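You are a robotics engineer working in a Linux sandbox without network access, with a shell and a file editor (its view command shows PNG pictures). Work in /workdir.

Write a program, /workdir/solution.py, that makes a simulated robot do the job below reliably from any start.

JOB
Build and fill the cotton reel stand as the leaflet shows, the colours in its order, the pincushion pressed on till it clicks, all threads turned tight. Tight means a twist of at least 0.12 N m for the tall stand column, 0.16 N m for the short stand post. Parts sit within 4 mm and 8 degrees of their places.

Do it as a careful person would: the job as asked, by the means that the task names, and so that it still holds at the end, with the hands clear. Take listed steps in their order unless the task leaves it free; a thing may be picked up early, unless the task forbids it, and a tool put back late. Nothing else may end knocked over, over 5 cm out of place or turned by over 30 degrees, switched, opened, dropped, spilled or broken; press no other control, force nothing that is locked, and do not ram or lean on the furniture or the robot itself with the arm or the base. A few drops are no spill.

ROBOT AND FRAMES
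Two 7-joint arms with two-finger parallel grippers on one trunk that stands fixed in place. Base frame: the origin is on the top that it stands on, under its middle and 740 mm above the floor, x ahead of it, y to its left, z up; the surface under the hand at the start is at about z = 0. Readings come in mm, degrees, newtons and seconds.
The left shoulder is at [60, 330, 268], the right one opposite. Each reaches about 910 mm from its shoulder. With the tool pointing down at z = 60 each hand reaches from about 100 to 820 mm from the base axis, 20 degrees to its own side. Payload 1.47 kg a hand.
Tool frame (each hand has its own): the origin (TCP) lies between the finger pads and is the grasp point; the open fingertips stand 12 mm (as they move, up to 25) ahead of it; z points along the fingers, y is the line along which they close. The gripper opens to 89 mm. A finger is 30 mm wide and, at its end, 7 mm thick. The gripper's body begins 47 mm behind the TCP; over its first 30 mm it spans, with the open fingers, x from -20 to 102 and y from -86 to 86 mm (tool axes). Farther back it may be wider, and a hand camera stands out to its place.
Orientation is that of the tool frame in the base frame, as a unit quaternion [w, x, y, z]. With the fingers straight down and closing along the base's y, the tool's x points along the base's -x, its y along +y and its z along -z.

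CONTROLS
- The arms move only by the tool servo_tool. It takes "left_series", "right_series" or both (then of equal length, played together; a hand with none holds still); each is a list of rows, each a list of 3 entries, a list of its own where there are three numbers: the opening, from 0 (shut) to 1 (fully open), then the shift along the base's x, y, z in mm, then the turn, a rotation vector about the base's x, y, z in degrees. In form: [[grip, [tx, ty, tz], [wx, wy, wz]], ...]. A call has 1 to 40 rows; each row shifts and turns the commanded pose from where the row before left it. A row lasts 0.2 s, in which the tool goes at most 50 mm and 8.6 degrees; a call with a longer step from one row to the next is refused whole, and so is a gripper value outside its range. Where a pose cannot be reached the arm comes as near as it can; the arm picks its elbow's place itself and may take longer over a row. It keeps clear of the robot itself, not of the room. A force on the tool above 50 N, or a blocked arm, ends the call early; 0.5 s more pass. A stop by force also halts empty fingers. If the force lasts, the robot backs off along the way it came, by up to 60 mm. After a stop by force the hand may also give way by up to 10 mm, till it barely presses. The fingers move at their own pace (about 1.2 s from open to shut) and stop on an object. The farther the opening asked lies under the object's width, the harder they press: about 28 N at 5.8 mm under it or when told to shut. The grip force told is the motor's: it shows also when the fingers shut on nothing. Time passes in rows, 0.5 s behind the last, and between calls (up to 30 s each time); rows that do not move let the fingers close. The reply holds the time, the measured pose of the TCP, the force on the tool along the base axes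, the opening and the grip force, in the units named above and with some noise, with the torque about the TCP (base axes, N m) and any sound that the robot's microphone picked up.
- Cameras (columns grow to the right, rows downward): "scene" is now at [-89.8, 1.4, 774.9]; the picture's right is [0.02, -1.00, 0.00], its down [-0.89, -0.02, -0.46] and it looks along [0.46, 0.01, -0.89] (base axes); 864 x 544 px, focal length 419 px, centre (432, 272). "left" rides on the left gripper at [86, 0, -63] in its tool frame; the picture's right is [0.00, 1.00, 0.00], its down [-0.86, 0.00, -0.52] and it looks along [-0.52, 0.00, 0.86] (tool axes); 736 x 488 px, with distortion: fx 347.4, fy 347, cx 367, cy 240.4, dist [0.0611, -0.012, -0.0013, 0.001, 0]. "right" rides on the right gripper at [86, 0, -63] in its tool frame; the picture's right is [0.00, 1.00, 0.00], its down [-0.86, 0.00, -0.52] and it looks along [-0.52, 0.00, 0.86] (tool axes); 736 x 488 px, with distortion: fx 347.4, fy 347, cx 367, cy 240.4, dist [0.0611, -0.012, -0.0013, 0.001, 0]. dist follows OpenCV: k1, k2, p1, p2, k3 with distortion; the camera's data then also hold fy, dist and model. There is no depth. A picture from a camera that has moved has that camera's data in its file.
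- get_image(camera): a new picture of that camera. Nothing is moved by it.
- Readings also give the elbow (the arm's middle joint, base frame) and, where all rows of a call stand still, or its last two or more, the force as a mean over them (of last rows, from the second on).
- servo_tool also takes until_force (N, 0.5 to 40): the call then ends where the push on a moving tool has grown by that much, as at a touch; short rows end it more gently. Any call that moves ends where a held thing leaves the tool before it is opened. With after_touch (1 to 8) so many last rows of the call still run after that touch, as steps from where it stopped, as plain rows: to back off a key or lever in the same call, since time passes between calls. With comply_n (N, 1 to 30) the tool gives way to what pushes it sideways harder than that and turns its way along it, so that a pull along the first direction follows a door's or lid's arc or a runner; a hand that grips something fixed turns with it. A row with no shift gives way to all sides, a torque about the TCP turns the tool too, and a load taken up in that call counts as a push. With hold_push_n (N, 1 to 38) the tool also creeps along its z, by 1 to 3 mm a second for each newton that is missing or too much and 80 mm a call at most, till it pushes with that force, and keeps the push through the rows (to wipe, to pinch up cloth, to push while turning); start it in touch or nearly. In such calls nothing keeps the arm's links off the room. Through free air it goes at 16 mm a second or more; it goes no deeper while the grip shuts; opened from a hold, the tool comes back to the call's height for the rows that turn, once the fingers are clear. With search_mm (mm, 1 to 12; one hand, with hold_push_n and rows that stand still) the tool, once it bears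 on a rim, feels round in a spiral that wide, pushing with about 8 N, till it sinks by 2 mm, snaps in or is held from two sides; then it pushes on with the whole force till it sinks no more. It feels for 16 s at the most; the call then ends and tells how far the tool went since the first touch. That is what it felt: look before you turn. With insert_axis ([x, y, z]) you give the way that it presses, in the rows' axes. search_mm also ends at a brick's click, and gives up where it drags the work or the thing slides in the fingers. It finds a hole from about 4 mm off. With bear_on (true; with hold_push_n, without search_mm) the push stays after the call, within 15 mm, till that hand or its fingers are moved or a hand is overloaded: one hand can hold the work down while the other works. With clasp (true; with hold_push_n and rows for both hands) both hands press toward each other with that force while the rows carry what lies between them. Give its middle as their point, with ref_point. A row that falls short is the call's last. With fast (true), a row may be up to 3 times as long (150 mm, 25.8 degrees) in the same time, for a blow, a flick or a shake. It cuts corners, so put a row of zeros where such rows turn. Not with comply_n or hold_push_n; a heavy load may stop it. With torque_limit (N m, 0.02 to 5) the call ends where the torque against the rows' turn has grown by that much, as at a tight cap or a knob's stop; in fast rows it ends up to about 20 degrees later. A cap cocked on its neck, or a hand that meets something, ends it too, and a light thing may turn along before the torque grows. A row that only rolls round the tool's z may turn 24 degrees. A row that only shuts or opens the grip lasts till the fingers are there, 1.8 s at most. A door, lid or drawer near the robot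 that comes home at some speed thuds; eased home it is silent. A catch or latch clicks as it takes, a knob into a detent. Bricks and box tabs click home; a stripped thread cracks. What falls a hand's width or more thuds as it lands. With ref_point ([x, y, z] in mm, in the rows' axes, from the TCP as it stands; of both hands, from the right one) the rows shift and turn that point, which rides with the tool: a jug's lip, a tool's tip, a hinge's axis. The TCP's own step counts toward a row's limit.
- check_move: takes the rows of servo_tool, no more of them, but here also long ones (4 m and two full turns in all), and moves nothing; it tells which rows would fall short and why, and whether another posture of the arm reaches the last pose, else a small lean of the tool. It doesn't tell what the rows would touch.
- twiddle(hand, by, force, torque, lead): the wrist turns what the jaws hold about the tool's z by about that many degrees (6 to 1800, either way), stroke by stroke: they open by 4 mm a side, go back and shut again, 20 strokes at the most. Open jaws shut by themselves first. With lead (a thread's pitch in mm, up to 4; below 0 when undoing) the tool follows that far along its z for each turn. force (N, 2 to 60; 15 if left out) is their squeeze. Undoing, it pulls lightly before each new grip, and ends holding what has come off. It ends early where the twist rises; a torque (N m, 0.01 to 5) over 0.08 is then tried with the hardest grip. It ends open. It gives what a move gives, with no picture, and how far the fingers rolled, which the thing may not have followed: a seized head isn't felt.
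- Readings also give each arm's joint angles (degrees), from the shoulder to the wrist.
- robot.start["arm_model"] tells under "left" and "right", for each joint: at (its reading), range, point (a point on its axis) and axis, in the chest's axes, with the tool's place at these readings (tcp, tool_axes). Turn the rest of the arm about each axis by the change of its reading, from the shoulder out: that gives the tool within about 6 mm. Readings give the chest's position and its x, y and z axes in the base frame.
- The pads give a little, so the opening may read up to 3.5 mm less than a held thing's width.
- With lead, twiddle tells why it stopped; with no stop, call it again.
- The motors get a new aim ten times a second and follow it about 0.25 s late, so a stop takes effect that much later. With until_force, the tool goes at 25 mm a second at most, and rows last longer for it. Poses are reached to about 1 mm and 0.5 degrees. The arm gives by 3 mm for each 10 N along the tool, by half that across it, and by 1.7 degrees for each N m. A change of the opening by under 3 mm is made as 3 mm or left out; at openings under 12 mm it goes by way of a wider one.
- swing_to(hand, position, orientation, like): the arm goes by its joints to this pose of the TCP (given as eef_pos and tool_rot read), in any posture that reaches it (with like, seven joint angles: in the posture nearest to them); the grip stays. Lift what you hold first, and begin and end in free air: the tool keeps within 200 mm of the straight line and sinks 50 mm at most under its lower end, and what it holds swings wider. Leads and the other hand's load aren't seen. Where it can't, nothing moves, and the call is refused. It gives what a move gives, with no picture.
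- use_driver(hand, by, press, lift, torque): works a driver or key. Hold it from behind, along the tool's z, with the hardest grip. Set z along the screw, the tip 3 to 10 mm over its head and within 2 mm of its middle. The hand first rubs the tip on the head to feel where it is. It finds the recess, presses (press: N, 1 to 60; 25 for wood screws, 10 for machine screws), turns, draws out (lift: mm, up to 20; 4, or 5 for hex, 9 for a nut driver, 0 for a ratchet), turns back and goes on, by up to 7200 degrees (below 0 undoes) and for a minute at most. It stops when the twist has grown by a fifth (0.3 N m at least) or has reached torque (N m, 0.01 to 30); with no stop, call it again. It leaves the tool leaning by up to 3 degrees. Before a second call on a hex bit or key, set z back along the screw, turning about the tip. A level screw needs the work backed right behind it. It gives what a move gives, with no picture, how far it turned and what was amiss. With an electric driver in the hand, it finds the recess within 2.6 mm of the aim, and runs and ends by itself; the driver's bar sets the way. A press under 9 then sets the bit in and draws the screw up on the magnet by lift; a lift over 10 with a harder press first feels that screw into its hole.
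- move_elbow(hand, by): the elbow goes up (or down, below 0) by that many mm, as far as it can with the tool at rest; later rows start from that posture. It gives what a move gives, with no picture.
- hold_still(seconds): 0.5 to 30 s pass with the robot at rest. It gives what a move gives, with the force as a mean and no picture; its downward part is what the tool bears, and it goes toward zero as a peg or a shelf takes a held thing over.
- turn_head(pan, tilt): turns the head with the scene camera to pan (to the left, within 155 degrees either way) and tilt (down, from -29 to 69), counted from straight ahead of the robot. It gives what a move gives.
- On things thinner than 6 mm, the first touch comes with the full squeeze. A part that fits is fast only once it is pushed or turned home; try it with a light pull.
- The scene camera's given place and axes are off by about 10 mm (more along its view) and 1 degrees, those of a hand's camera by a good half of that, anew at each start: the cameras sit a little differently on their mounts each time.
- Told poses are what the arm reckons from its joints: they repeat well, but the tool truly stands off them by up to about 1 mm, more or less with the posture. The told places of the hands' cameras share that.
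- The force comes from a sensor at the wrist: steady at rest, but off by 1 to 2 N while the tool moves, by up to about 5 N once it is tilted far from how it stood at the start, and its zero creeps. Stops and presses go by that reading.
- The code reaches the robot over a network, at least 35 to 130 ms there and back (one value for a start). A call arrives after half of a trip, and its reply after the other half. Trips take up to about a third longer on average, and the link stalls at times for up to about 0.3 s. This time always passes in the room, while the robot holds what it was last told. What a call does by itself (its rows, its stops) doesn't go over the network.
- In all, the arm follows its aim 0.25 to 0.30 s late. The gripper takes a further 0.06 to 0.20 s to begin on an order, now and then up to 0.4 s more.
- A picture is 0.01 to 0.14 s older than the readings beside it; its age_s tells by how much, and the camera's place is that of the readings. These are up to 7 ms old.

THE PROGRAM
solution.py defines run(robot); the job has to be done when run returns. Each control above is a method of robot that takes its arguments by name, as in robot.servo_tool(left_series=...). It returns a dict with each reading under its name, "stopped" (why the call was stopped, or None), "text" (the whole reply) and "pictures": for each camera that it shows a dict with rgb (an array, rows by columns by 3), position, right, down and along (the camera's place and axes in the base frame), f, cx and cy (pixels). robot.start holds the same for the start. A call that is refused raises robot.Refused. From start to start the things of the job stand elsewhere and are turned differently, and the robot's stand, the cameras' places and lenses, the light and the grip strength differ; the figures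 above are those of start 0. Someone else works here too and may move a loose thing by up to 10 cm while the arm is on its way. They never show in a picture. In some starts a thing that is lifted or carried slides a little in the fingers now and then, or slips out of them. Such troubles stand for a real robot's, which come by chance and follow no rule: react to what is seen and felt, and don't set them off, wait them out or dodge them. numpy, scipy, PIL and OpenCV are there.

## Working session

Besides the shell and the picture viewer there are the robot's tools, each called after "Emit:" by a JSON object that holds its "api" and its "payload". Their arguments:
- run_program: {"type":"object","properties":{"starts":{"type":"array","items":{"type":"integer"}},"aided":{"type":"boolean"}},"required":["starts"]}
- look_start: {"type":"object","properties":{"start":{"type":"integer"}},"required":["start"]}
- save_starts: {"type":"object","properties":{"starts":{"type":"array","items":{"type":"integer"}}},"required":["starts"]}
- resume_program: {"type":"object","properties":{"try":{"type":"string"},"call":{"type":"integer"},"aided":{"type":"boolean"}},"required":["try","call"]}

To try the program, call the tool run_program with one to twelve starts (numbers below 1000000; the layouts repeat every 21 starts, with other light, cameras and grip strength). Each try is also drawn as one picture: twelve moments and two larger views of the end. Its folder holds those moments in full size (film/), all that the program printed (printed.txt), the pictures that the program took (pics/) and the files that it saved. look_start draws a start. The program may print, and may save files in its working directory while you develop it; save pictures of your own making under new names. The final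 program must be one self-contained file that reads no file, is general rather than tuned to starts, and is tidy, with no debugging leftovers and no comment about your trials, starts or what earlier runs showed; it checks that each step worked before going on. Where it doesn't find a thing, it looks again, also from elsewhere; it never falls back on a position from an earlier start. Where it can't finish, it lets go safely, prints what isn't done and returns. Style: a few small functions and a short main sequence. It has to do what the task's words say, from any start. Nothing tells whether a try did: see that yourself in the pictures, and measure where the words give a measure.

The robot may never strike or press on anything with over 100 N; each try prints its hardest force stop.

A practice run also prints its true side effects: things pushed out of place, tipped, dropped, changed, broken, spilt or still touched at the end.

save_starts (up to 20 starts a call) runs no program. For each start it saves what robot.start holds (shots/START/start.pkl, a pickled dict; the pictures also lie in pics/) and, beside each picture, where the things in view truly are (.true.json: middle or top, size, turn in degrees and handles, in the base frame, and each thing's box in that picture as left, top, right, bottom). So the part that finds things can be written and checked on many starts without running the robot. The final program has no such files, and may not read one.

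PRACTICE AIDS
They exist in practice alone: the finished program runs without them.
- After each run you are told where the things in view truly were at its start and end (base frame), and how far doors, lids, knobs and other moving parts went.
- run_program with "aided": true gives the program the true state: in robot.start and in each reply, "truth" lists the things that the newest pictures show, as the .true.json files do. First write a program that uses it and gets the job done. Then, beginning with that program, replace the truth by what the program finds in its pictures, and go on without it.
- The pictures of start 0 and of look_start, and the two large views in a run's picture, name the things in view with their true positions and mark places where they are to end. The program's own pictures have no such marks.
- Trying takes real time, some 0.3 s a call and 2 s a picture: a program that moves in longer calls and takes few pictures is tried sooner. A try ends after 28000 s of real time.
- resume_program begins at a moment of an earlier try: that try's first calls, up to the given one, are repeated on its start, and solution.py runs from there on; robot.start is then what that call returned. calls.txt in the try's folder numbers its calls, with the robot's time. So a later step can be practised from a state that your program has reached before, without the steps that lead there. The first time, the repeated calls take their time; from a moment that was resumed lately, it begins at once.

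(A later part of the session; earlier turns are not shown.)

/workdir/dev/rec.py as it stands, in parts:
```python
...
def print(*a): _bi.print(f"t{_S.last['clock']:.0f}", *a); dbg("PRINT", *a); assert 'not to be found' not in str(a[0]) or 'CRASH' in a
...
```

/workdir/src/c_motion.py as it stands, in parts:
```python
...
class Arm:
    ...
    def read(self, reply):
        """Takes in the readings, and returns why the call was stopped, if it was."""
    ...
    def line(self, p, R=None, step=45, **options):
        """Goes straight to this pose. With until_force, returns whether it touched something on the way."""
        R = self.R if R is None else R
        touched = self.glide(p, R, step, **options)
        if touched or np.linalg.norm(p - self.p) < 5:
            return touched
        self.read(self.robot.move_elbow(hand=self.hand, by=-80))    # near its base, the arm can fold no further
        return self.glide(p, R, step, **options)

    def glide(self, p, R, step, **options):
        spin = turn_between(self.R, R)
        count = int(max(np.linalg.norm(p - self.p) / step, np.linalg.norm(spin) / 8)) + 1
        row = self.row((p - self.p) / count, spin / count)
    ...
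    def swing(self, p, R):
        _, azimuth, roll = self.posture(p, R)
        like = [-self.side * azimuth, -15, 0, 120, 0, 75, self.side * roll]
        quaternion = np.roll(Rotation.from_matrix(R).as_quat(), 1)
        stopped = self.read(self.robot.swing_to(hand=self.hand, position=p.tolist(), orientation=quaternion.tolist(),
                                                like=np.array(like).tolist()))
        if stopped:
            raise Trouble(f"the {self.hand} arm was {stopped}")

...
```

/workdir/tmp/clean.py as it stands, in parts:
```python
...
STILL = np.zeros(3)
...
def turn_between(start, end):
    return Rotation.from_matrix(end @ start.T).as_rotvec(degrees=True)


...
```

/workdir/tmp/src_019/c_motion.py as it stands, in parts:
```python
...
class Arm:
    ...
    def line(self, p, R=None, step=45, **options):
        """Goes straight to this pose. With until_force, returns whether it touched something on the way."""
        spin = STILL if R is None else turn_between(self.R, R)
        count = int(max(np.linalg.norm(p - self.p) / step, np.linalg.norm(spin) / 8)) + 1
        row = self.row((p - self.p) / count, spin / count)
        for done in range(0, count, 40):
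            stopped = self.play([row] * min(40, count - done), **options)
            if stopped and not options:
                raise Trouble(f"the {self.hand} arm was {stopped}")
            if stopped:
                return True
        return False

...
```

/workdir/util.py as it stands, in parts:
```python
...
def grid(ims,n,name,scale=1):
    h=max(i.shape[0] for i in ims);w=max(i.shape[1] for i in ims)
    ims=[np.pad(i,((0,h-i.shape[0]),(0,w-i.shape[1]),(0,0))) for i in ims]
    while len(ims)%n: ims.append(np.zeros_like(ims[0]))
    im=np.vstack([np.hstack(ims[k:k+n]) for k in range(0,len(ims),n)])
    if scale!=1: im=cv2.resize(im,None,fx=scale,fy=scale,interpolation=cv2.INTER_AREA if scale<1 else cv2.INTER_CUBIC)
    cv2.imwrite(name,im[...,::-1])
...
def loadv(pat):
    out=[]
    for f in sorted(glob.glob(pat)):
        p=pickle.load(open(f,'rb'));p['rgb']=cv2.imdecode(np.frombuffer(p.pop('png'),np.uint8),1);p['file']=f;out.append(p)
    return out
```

Emit:
{"api": "run_program", "payload": {"starts": [21,25,27,35], "aided": true}}

```text
start 21: the program ran to its end; ended at 601 s after 438 calls; force stops 0; side effects: none; picture: runs/027_start21/film.png
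truly, at the start (base frame, mm): iron stand foot middle [271.0, -18.0, 16.0], turned -93.0 degrees; brass reel pin middle [352.0, 223.0, 37.0], turned 98.0 degrees; brass reel pin middle [357.0, 189.0, 37.0], turned 98.0 degrees; brass reel pin middle [362.0, 155.0, 37.0], turned 98.0 degrees; brass reel pin middle [367.0, 122.0, 37.0], turned 98.0 degrees; large cotton reel middle [145.0, 212.0, 21.0], turned 39.0 degrees; large cotton reel middle [267.0, 172.0, 21.0], turned -70.0 degrees; large cotton reel middle [103.0, -1.0, 21.0], turned -119.0 degrees; large cotton reel middle [372.0, 347.0, 21.0], turned -65.0 degrees; upper tier plate middle [442.0, 27.0, 21.0], turned -176.0 degrees; small cotton reel middle [349.0, -197.0, 14.0], turned 56.0 degrees; small cotton reel middle [305.0, -219.0, 14.0], turned 96.0 degrees; tall stand column middle [474.0, -240.0, 61.0], turned -83.0 degrees; pincushion middle [405.0, -311.0, 18.0], turned 98.0 degrees; pin block middle [359.0, 172.0, 11.0], turned -82.0 degrees; reel stand leaflet middle [620.0, -92.0, 133.0], turned -86.0 degrees
truly, at the end (base frame, mm): iron stand foot middle [271.0, -18.0, 16.0], turned -93.0 degrees; brass reel pin middle [308.0, 156.0, 3.0], turned -54.0 degrees; brass reel pin middle [399.0, 172.0, 16.0], turned 118.0 degrees; brass reel pin middle [364.0, 154.0, 37.0], turned 100.0 degrees; brass reel pin middle [316.0, 91.0, 4.0], turned 92.0 degrees; large cotton reel middle [285.0, 112.0, 15.0], turned -109.0 degrees; large cotton reel middle [369.0, 276.0, 21.0], turned 89.0 degrees; upper tier plate middle [405.0, 20.0, 21.0], turned -176.0 degrees; small cotton reel middle [333.0, -162.0, 14.0], turned 43.0 degrees; small cotton reel middle [297.0, -168.0, 14.0], turned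 112.0 degrees; small cotton reel middle [241.0, -113.0, 14.0], turned 115.0 degrees; tall stand column middle [451.0, -212.0, 61.0], turned -107.0 degrees; short stand post middle [221.0, -133.0, 31.0], turned -31.0 degrees; pincushion middle [416.0, -386.0, 19.0], turned -75.0 degrees
t211 skip brass pin the fingers met something beside the brass pin

start 25: the program ran to its end; ended at 615 s after 438 calls; force stops 0; side effects: reel large blue on the floor; picture: runs/027_start25/film.png
truly, at the start (base frame, mm): iron stand foot middle [277.0, -10.0, 16.0], turned -93.0 degrees; brass reel pin middle [363.0, 251.0, 37.0], turned 84.0 degrees; brass reel pin middle [360.0, 217.0, 37.0], turned 84.0 degrees; brass reel pin middle [356.0, 184.0, 37.0], turned 84.0 degrees; brass reel pin middle [352.0, 150.0, 37.0], turned 84.0 degrees; large cotton reel middle [132.0, 207.0, 21.0], turned -59.0 degrees; large cotton reel middle [132.0, 39.0, 21.0], turned 124.0 degrees; large cotton reel middle [444.0, 116.0, 21.0], turned -77.0 degrees; upper tier plate middle [436.0, -2.0, 21.0], turned -178.0 degrees; small cotton reel middle [354.0, -226.0, 14.0], turned -170.0 degrees; small cotton reel middle [149.0, -113.0, 14.0], turned 132.0 degrees; small cotton reel middle [78.0, -185.0, 14.0], turned -119.0 degrees; small cotton reel middle [407.0, -226.0, 14.0], turned -75.0 degrees; tall stand column middle [375.0, -163.0, 61.0], turned -134.0 degrees; short stand post middle [419.0, -100.0, 31.0], turned -77.0 degrees; pincushion middle [336.0, -293.0, 18.0], turned -57.0 degrees
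truly, at the end (base frame, mm): iron stand foot middle [277.0, -10.0, 16.0], turned -93.0 degrees; brass reel pin middle [395.0, 204.0, 17.0], turned 24.0 degrees; brass reel pin middle [360.0, 219.0, 37.0], turned 86.0 degrees; brass reel pin middle [356.0, 184.0, 37.0], turned 80.0 degrees; brass reel pin middle [301.0, 118.0, 4.0], turned 89.0 degrees; large cotton reel middle [-320.0, 135.0, -724.0], turned 85.0 degrees; large cotton reel middle [168.0, 195.0, 21.0], turned -55.0 degrees; large cotton reel middle [393.0, 78.0, 21.0], turned -50.0 degrees; upper tier plate middle [423.0, 1.0, 21.0], turned -176.0 degrees; small cotton reel middle [340.0, -187.0, 14.0], turned 175.0 degrees; small cotton reel middle [125.0, -119.0, 12.0], turned 104.0 degrees; small cotton reel middle [102.0, -165.0, 12.0], turned -45.0 degrees; small cotton reel middle [397.0, -220.0, 12.0], turned -156.0 degrees; tall stand column middle [355.0, -132.0, 61.0], turned -157.0 degrees; short stand post middle [375.0, -28.0, 16.0], turned -1.0 degrees; pincushion middle [313.0, -212.0, 18.0], turned 88.0 degrees
t194 skip brass pin the fingers met something beside the brass pin

start 27: the program ran to its end; ended at 589 s after 427 calls; force stops 0; side effects: none; picture: runs/027_start27/film.png
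truly, at the start (base frame, mm): iron stand foot middle [261.0, -18.0, 16.0], turned -90.0 degrees; brass reel pin middle [305.0, 254.0, 37.0], turned 76.0 degrees; brass reel pin middle [297.0, 221.0, 37.0], turned 76.0 degrees; brass reel pin middle [289.0, 188.0, 37.0], turned 76.0 degrees; brass reel pin middle [280.0, 155.0, 37.0], turned 76.0 degrees; large cotton reel middle [427.0, 55.0, 21.0], turned -13.0 degrees; large cotton reel middle [469.0, 200.0, 21.0], turned -31.0 degrees; large cotton reel middle [157.0, 216.0, 21.0], turned -2.0 degrees; upper tier plate middle [430.0, -33.0, 21.0], turned 80.0 degrees; small cotton reel middle [476.0, -231.0, 14.0], turned -170.0 degrees; small cotton reel middle [355.0, -169.0, 14.0], turned 150.0 degrees; short stand post middle [320.0, -238.0, 31.0], turned -76.0 degrees; pincushion middle [432.0, -172.0, 18.0], turned -156.0 degrees; reel stand leaflet middle [630.0, -105.0, 133.0], turned -95.0 degrees; pin block middle [293.0, 205.0, 11.0], turned -104.0 degrees
truly, at the end (base frame, mm): iron stand foot middle [261.0, -18.0, 16.0], turned -90.0 degrees; brass reel pin middle [597.0, 142.0, 4.0], turned 77.0 degrees; brass reel pin middle [290.0, 195.0, 25.0], turned 167.0 degrees; brass reel pin middle [273.0, 100.0, 4.0], turned 85.0 degrees; brass reel pin middle [198.0, 81.0, 4.0], turned 117.0 degrees; large cotton reel middle [412.0, 62.0, 21.0], turned -14.0 degrees; large cotton reel middle [434.0, 142.0, 16.0], turned -14.0 degrees; large cotton reel middle [414.0, 424.0, 16.0], turned -49.0 degrees; upper tier plate middle [391.0, -28.0, 24.0], turned 81.0 degrees; small cotton reel middle [461.0, -247.0, 12.0], turned 135.0 degrees; small cotton reel middle [380.0, -152.0, 14.0], turned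 149.0 degrees; short stand post middle [311.0, -199.0, 31.0], turned -77.0 degrees; pincushion middle [431.0, -168.0, 18.0], turned -178.0 degrees
t426 skip small pink reel the fingers met something beside the small pink reel
t441 skip small white reel the fingers missed the small white reel
t452 skip small pink reel the fingers met something beside the small pink reel

start 35: the program ran to its end; ended at 607 s after 437 calls; force stops 0; side effects: none; picture: runs/027_start35/film.png
truly, at the start (base frame, mm): iron stand foot middle [270.0, -30.0, 16.0], turned -93.0 degrees; brass reel pin middle [366.0, 259.0, 37.0], turned 76.0 degrees; brass reel pin middle [357.0, 226.0, 37.0], turned 76.0 degrees; brass reel pin middle [349.0, 193.0, 37.0], turned 76.0 degrees; brass reel pin middle [341.0, 160.0, 37.0], turned 76.0 degrees; large cotton reel middle [488.0, 141.0, 21.0], turned 103.0 degrees; large cotton reel middle [265.0, 129.0, 21.0], turned -110.0 degrees; large cotton reel middle [89.0, 223.0, 21.0], turned -75.0 degrees; large cotton reel middle [167.0, 233.0, 21.0], turned 80.0 degrees; upper tier plate middle [445.0, -21.0, 21.0], turned 168.0 degrees; small cotton reel middle [421.0, 93.0, 14.0], turned 170.0 degrees; small cotton reel middle [126.0, -20.0, 14.0], turned 30.0 degrees; small cotton reel middle [106.0, -216.0, 14.0], turned 57.0 degrees; tall stand column middle [133.0, 64.0, 61.0], turned 111.0 degrees; short stand post middle [450.0, -295.0, 31.0], turned 81.0 degrees; pincushion middle [340.0, -298.0, 18.0], turned 139.0 degrees
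truly, at the end (base frame, mm): iron stand foot middle [270.0, -30.0, 16.0], turned -93.0 degrees; brass reel pin middle [308.0, 239.0, 4.0], turned 67.0 degrees; brass reel pin middle [362.0, 228.0, 37.0], turned 121.0 degrees; brass reel pin middle [406.0, 169.0, 4.0], turned -152.0 degrees; brass reel pin middle [339.0, 99.0, 3.0], turned 18.0 degrees; large cotton reel middle [481.0, 124.0, 16.0], turned 109.0 degrees; large cotton reel middle [322.0, 110.0, 25.0], turned -44.0 degrees; large cotton reel middle [124.0, 240.0, 16.0], turned -10.0 degrees; large cotton reel middle [200.0, 276.0, 16.0], turned 143.0 degrees; upper tier plate middle [398.0, -63.0, 21.0], turned 112.0 degrees; small cotton reel middle [393.0, 70.0, 12.0], turned 131.0 degrees; small cotton reel middle [226.0, -236.0, 14.0], turned -6.0 degrees; small cotton reel middle [126.0, -20.0, 14.0], turned 30.0 degrees; small cotton reel middle [106.0, -216.0, 14.0], turned 57.0 degrees; tall stand column middle [232.0, 72.0, 14.0], turned 105.0 degrees; pincushion middle [339.0, -304.0, 18.0], turned 136.0 degrees
t387 skip small white reel the fingers missed the small white reel
t472 skip small pink reel the small pink reel has been moved
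```

```bash
cd /workdir && python3 - <<'E'
import glob,re
for f in sorted(glob.glob('runs/027_*/log.txt')):
    print(f)
    for l in open(f):
        if l.startswith('DROP'):
            m=re.match(r'DROP (.*?) (\d+) from (\[.*?\]) (.*)',l);T=eval(m[4])
            print('  ',m[1],m[2],m[3],[( [round(x) for x in c],t) for c,t in T[:2]])
E
```

```text
runs/027_start21/log.txt
   tall stand column 300 [ 474.4 -239.9   29.4] [([451, -212, 61], 0)]
   brass pin 300 [352.7 222.8  35.6] [([357, 189, 37], 0), ([362, 155, 37], 0)]
   brass pin 140 [357.4 189.3  35.9] [([362, 155, 37], 0), ([344, 154, 54], 0)]
   brass pin 300 [367.1 122.4  34.4] [([364, 155, 37], 6), ([355, 156, 53], 19)]
   large green reel 140 [262.3 171.5  29.6] [([285, 112, 15], 90), ([145, 212, 21], 0)]
   large blue reel 300 [145.7 212.3  29.5] [([224, 242, 16], 90), ([285, 112, 15], 90)]
   large yellow reel 300 [371.7 346.2  29.6] [([369, 276, 21], 180), ([224, 242, 16], 90)]
   large red reel 140 [104.9  -0.8  30.2] [([153, -32, 16], 90), ([285, 112, 15], 90)]
   upper tier plate 300 [441.7  28.1  30.3] [([405, 20, 21], 0)]
   short stand post 300 [ 208.3 -171.5   30. ] [([224, -133, 31], 0)]
   small white reel 140 [ 295.7 -144.    30.1] [([241, -113, 14], 180), ([349, -197, 14], 0)]
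   small pink reel 300 [ 348.2 -196.8   30.1] [([333, -162, 14], 0), ([305, -219, 14], 0)]
   small white reel 300 [ 150.5 -145.5   30.6] [([176, -118, 14], 0), ([241, -113, 14], 180)]
   small pink reel 140 [ 304.1 -217.6   30.7] [([297, -168, 14], 0), ([333, -162, 14], 0)]
   pincushion 300 [ 404.9 -310.8   30. ] []
runs/027_start25/log.txt
   tall stand column 300 [ 375.5 -163.1   30.2] [([355, -132, 61], 0)]
   brass pin 300 [363.6 251.1  34.5] [([359, 217, 37], 0), ([350, 213, 54], 0)]
   brass pin 300 [355.6 183.6  35.2] [([356, 184, 37], 0), ([351, 150, 37], 0)]
   brass pin 300 [352.3 148.3  35. ] [([356, 184, 37], 0), ([301, 118, 4], 90)]
   large green reel 140 [131.4 207.1  29.7] [([168, 195, 21], 0), ([143, 124, 21], 0)]
   large blue reel 300 [143.  123.7  29.9] [([168, 195, 21], 0), ([132, 39, 21], 0)]
   large yellow reel 300 [444.6 115.2  30.3] [([393, 78, 21], 0), ([168, 195, 21], 0)]
   large red reel 140 [131.6  38.6  30.2] [([108, 55, 16], 90), ([168, 195, 21], 0)]
   upper tier plate 300 [435.5  -1.8  30.3] [([422, 1, 21], 0)]
   short stand post 300 [ 418.8 -100.4   30.2] [([375, -28, 16], 83)]
   small white reel 140 [ 149.  -114.6   30.2] [([125, -119, 12], 90), ([78, -185, 14], 0)]
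   small pink reel 300 [ 353.9 -226.    29.9] [([340, -187, 14], 0), ([407, -226, 14], 0)]
   small white reel 300 [ 406.7 -225.8   30.5] [([397, -220, 12], 90), ([340, -187, 14], 0)]
   small pink reel 140 [  78.6 -185.4   30.1] [([102, -165, 12], 90), ([125, -119, 12], 90)]
   pincushion 300 [ 337.  -292.9   29.5] [([313, -212, 18], 180)]
runs/027_start27/log.txt
   tall stand column 300 [  95.8 -163.6   30.1] [([125, -140, 61], 0)]
   brass pin 300 [278.7 156.   35. ] [([288, 189, 37], 0), ([296, 221, 37], 0)]
   brass pin 140 [287.1 189.2  34.5] [([296, 222, 37], 0), ([305, 254, 37], 0)]
   brass pin 300 [295.1 222.5  34.9] [([290, 195, 25], 90), ([305, 254, 37], 0)]
   brass pin 300 [304.3 254.5  34.9] [([290, 195, 25], 90), ([273, 100, 4], 90)]
   large green reel 140 [426.4  55.   30.3] [([412, 62, 21], 0), ([469, 200, 21], 0)]
   large blue reel 300 [131.5 -86.5  30.9] [([149, -68, 16], 90), ([157, 216, 21], 0)]
   large yellow reel 300 [157.3 217.1  29.5] [([412, 62, 21], 0), ([469, 200, 21], 0)]
   large red reel 140 [467.8 200.   30.2] [([434, 142, 16], 90), ([412, 62, 21], 0)]
   upper tier plate 300 [430.1 -31.9  29.5] [([391, -28, 24], 4)]
   short stand post 300 [ 319.9 -238.8   30. ] [([311, -199, 31], 0)]
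   small white reel 140 [ 476.5 -230.9   30.2] [([461, -247, 12], 90), ([355, -169, 14], 0)]
   pincushion 300 [ 432.7 -171.8   29.7] []
runs/027_start35/log.txt
   tall stand column 300 [132.5  65.   30.2] [([233, 73, 14], 93)]
   brass pin 300 [340.7 160.2  36. ] [([349, 193, 37], 0), ([335, 98, 4], 90)]
   brass pin 140 [349.3 192.3  35.4] [([357, 226, 37], 0), ([406, 169, 4], 90)]
   brass pin 300 [357.3 226.   34.8] [([360, 227, 37], 9), ([366, 258, 37], 0)]
   brass pin 300 [365.7 259.   35.1] [([361, 227, 37], 9), ([308, 239, 4], 90)]
   large green reel 140 [265.5 130.3  29.7] [([322, 110, 25], 161), ([167, 233, 21], 0)]
   large blue reel 300 [487.9 140.7  29.9] [([481, 124, 16], 90), ([322, 110, 25], 161)]
   large yellow reel 300 [166.6 234.5  30.4] [([200, 276, 16], 90), ([89, 223, 21], 0)]
   large red reel 140 [ 89.  223.3  29.6] [([124, 240, 16], 90), ([200, 276, 16], 90)]
   upper tier plate 300 [445.9 -20.6  29.2] [([398, -63, 21], 180)]
   short stand post 300 [ 449.6 -295.4   29.4] [([383, -273, 13], 90)]
   small pink reel 300 [420.6  91.9  30.5] [([393, 70, 12], 90), ([126, -20, 14], 0)]
   small white reel 300 [ 236.5 -176.3   30.4] [([226, -236, 14], 0), ([106, -216, 14], 0)]
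   pincushion 300 [ 340.7 -299.2   30.2] []
```

```bash
cd /workdir && python3 - <<'E'
from util import *
import glob
ims=[]
for s in (21,25,27,35):
    fs=sorted(glob.glob(f'runs/027_start{s}/film/*'));print(fs[-3:])
    ims.append(cv2.imread(fs[-1])[...,::-1])
grid(ims,2,'tmp/a.png')
E
```

```text
['runs/027_start21/film/09_410s.png', 'runs/027_start21/film/10_507s.png', 'runs/027_start21/film/11_601s.png']
['runs/027_start25/film/09_407s.png', 'runs/027_start25/film/10_506s.png', 'runs/027_start25/film/11_615s.png']
['runs/027_start27/film/09_387s.png', 'runs/027_start27/film/10_481s.png', 'runs/027_start27/film/11_589s.png']
['runs/027_start35/film/09_418s.png', 'runs/027_start35/film/10_516s.png', 'runs/027_start35/film/11_607s.png']
```

View /workdir/tmp/a.png

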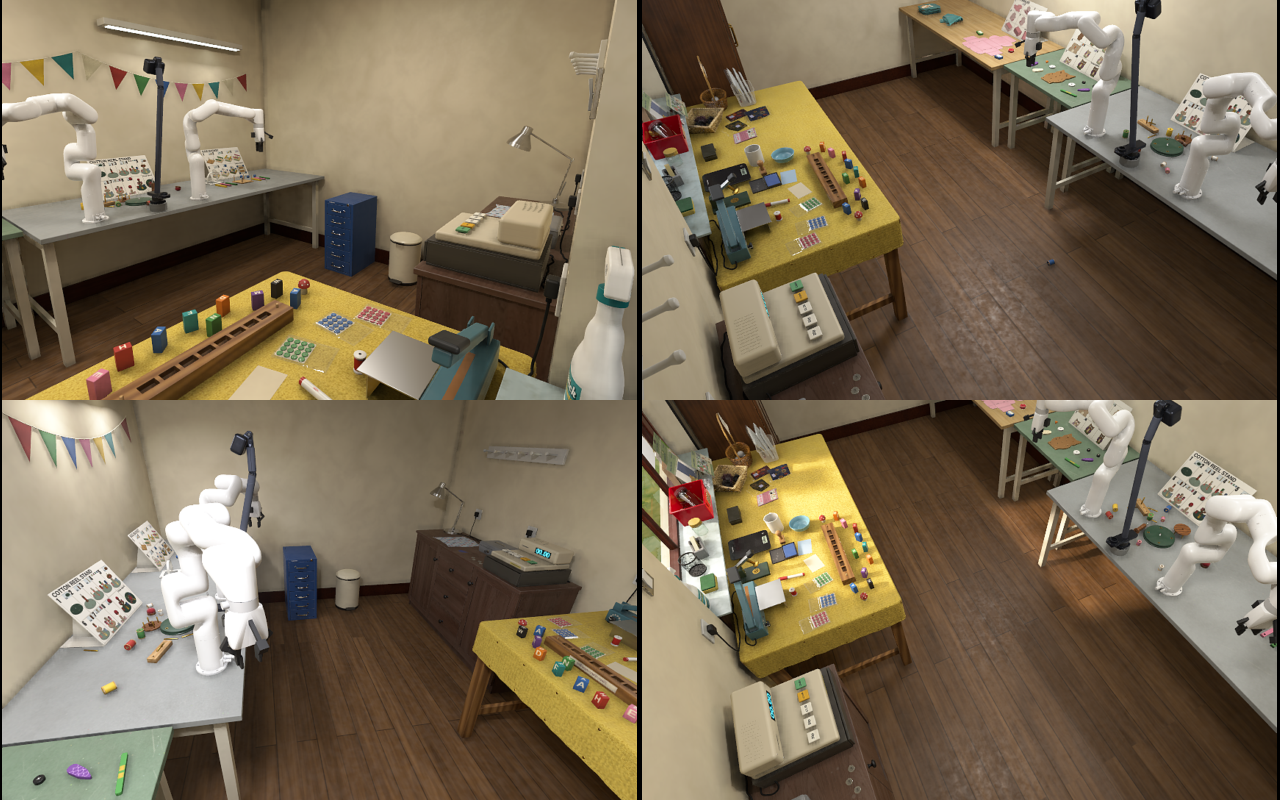

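```bash
cd /workdir && cp -r src tmp/src_022 && python3 - <<'E'
def sub(f,a,b):
    s=open(f).read();assert a in s,(f,a);open(f,'w').write(s.replace(a,b,1))
sub('src/c_motion.py','''        R = self.R if R is None else R
        touched = self.glide(p, R, step, **options)
        if touched or np.linalg.norm(p - self.p) < 5:
            return touched
        self.read(self.robot.move_elbow(hand=self.hand, by=-80))    # near its base, the arm can fold no further
        return self.glide(p, R, step, **options)

    def glide(self, p, R, step, **options):
        spin = turn_between(self.R, R)
''','''        spin = STILL if R is None else turn_between(self.R, R)
''')
sub('src/c_motion.py','like = [-self.side * azimuth, -15, 0, 120, 0, 75, self.side * roll]','like = [20 - self.side * azimuth, -15, -20, 120, 0, 75, self.side * roll]    # the elbow a little outward')
from util import *
ims=[]
for s,k in ((35,(1,4)),(25,(1,4))):
    P=loadv(f'runs/027_start{s}/v*.pkl')[-18:]
    print([p['file'][-11:] for p in P])
    ims+=[P[i]['rgb'] for i in k]
grid(ims,2,'tmp/a.png')
for s in (21,25,27,35):
    P=loadv(f'runs/027_start{s}/v*.pkl')[-18:];T={}
    for p in P:
        for u in p['truth']:
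            if u['tilt'] and u['tilt']!=180 or u['name'][:5] in('pincu','upper'): T[tuple(np.round(np.array(u['centre'])/6))]=(u['name'][:9],u['centre'],u['tilt'],u['yaw'])
    print(s,list(T.values()))
print(P[0]['truth'][0])
E
```

```text
['v0369_l.pkl', 'v0372_l.pkl', 'v0375_l.pkl', 'v0380_r.pkl', 'v0383_r.pkl', 'v0386_r.pkl', 'v0393_l.pkl', 'v0396_l.pkl', 'v0399_l.pkl', 'v0403_r.pkl', 'v0406_r.pkl', 'v0409_r.pkl', 'v0416_l.pkl', 'v0419_l.pkl', 'v0422_l.pkl', 'v0428_r.pkl', 'v0431_r.pkl', 'v0434_r.pkl']
['v0370_l.pkl', 'v0373_l.pkl', 'v0376_l.pkl', 'v0381_r.pkl', 'v0384_r.pkl', 'v0387_r.pkl', 'v0394_l.pkl', 'v0397_l.pkl', 'v0400_l.pkl', 'v0404_r.pkl', 'v0407_r.pkl', 'v0410_r.pkl', 'v0417_l.pkl', 'v0420_l.pkl', 'v0423_l.pkl', 'v0429_r.pkl', 'v0432_r.pkl', 'v0435_r.pkl']
21 [('brass ree', [308.0, 156.0, 3.0], 90, -54.0), ('brass ree', [399.0, 172.0, 16.0], 115, 118.0), ('brass ree', [364.0, 154.0, 37.0], 6, 100.0), ('brass ree', [316.0, 91.0, 4.0], 90, 92.0), ('large cot', [224.0, 242.0, 16.0], 90, 136.0), ('large cot', [285.0, 112.0, 15.0], 90, -109.0), ('large cot', [153.0, -32.0, 16.0], 90, 174.0), ('upper tie', [405.0, 20.0, 21.0], 0, -176.0), ('pincushio', [416.0, -386.0, 19.0], 160, -75.0)]
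25 [('brass ree', [395.0, 204.0, 17.0], 117, 24.0), ('brass ree', [360.0, 219.0, 37.0], 6, 86.0), ('brass ree', [301.0, 118.0, 4.0], 90, 89.0), ('large cot', [108.0, 55.0, 16.0], 90, 63.0), ('upper tie', [423.0, 1.0, 21.0], 0, -176.0), ('small cot', [125.0, -119.0, 12.0], 90, 104.0), ('small cot', [102.0, -165.0, 12.0], 90, -45.0), ('small cot', [397.0, -220.0, 12.0], 90, -156.0), ('short sta', [375.0, -28.0, 16.0], 83, -1.0), ('pincushio', [313.0, -212.0, 18.0], 180, 88.0)]
27 [('brass ree', [597.0, 142.0, 4.0], 90, 77.0), ('brass ree', [290.0, 195.0, 25.0], 90, 167.0), ('brass ree', [273.0, 100.0, 4.0], 90, 85.0), ('brass ree', [198.0, 81.0, 4.0], 90, 117.0), ('large cot', [149.0, -68.0, 16.0], 90, -72.0), ('large cot', [434.0, 142.0, 16.0], 90, -14.0), ('large cot', [414.0, 424.0, 16.0], 90, -49.0), ('upper tie', [391.0, -28.0, 24.0], 4, 81.0), ('small cot', [461.0, -247.0, 12.0], 90, 135.0), ('pincushio', [431.0, -168.0, 18.0], 0, -178.0)]
35 [('brass ree', [308.0, 239.0, 4.0], 90, 67.0), ('brass ree', [362.0, 228.0, 37.0], 9, 121.0), ('brass ree', [406.0, 169.0, 4.0], 90, -152.0), ('brass ree', [339.0, 99.0, 3.0], 90, 18.0), ('large cot', [481.0, 124.0, 16.0], 90, 109.0), ('large cot', [322.0, 110.0, 25.0], 161, -44.0), ('large cot', [124.0, 240.0, 16.0], 90, -10.0), ('large cot', [200.0, 276.0, 16.0], 90, 143.0), ('upper tie', [398.0, -63.0, 21.0], 180, 112.0), ('small cot', [393.0, 70.0, 12.0], 90, 131.0), ('tall stan', [232.0, 72.0, 14.0], 93, 105.0), ('short sta', [383.0, -273.0, 13.0], 90, -125.0), ('pincushio', [339.0, -304.0, 18.0], 0, 136.0)]
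{'name': 'iron stand foot', 'centre': [270.0, -30.0, 16.0], 'size': [174.0, 174.0, 32.0], 'yaw': -93.0, 'tilt': 0, 'foot_top_z': [0.0, 32.0]}
```

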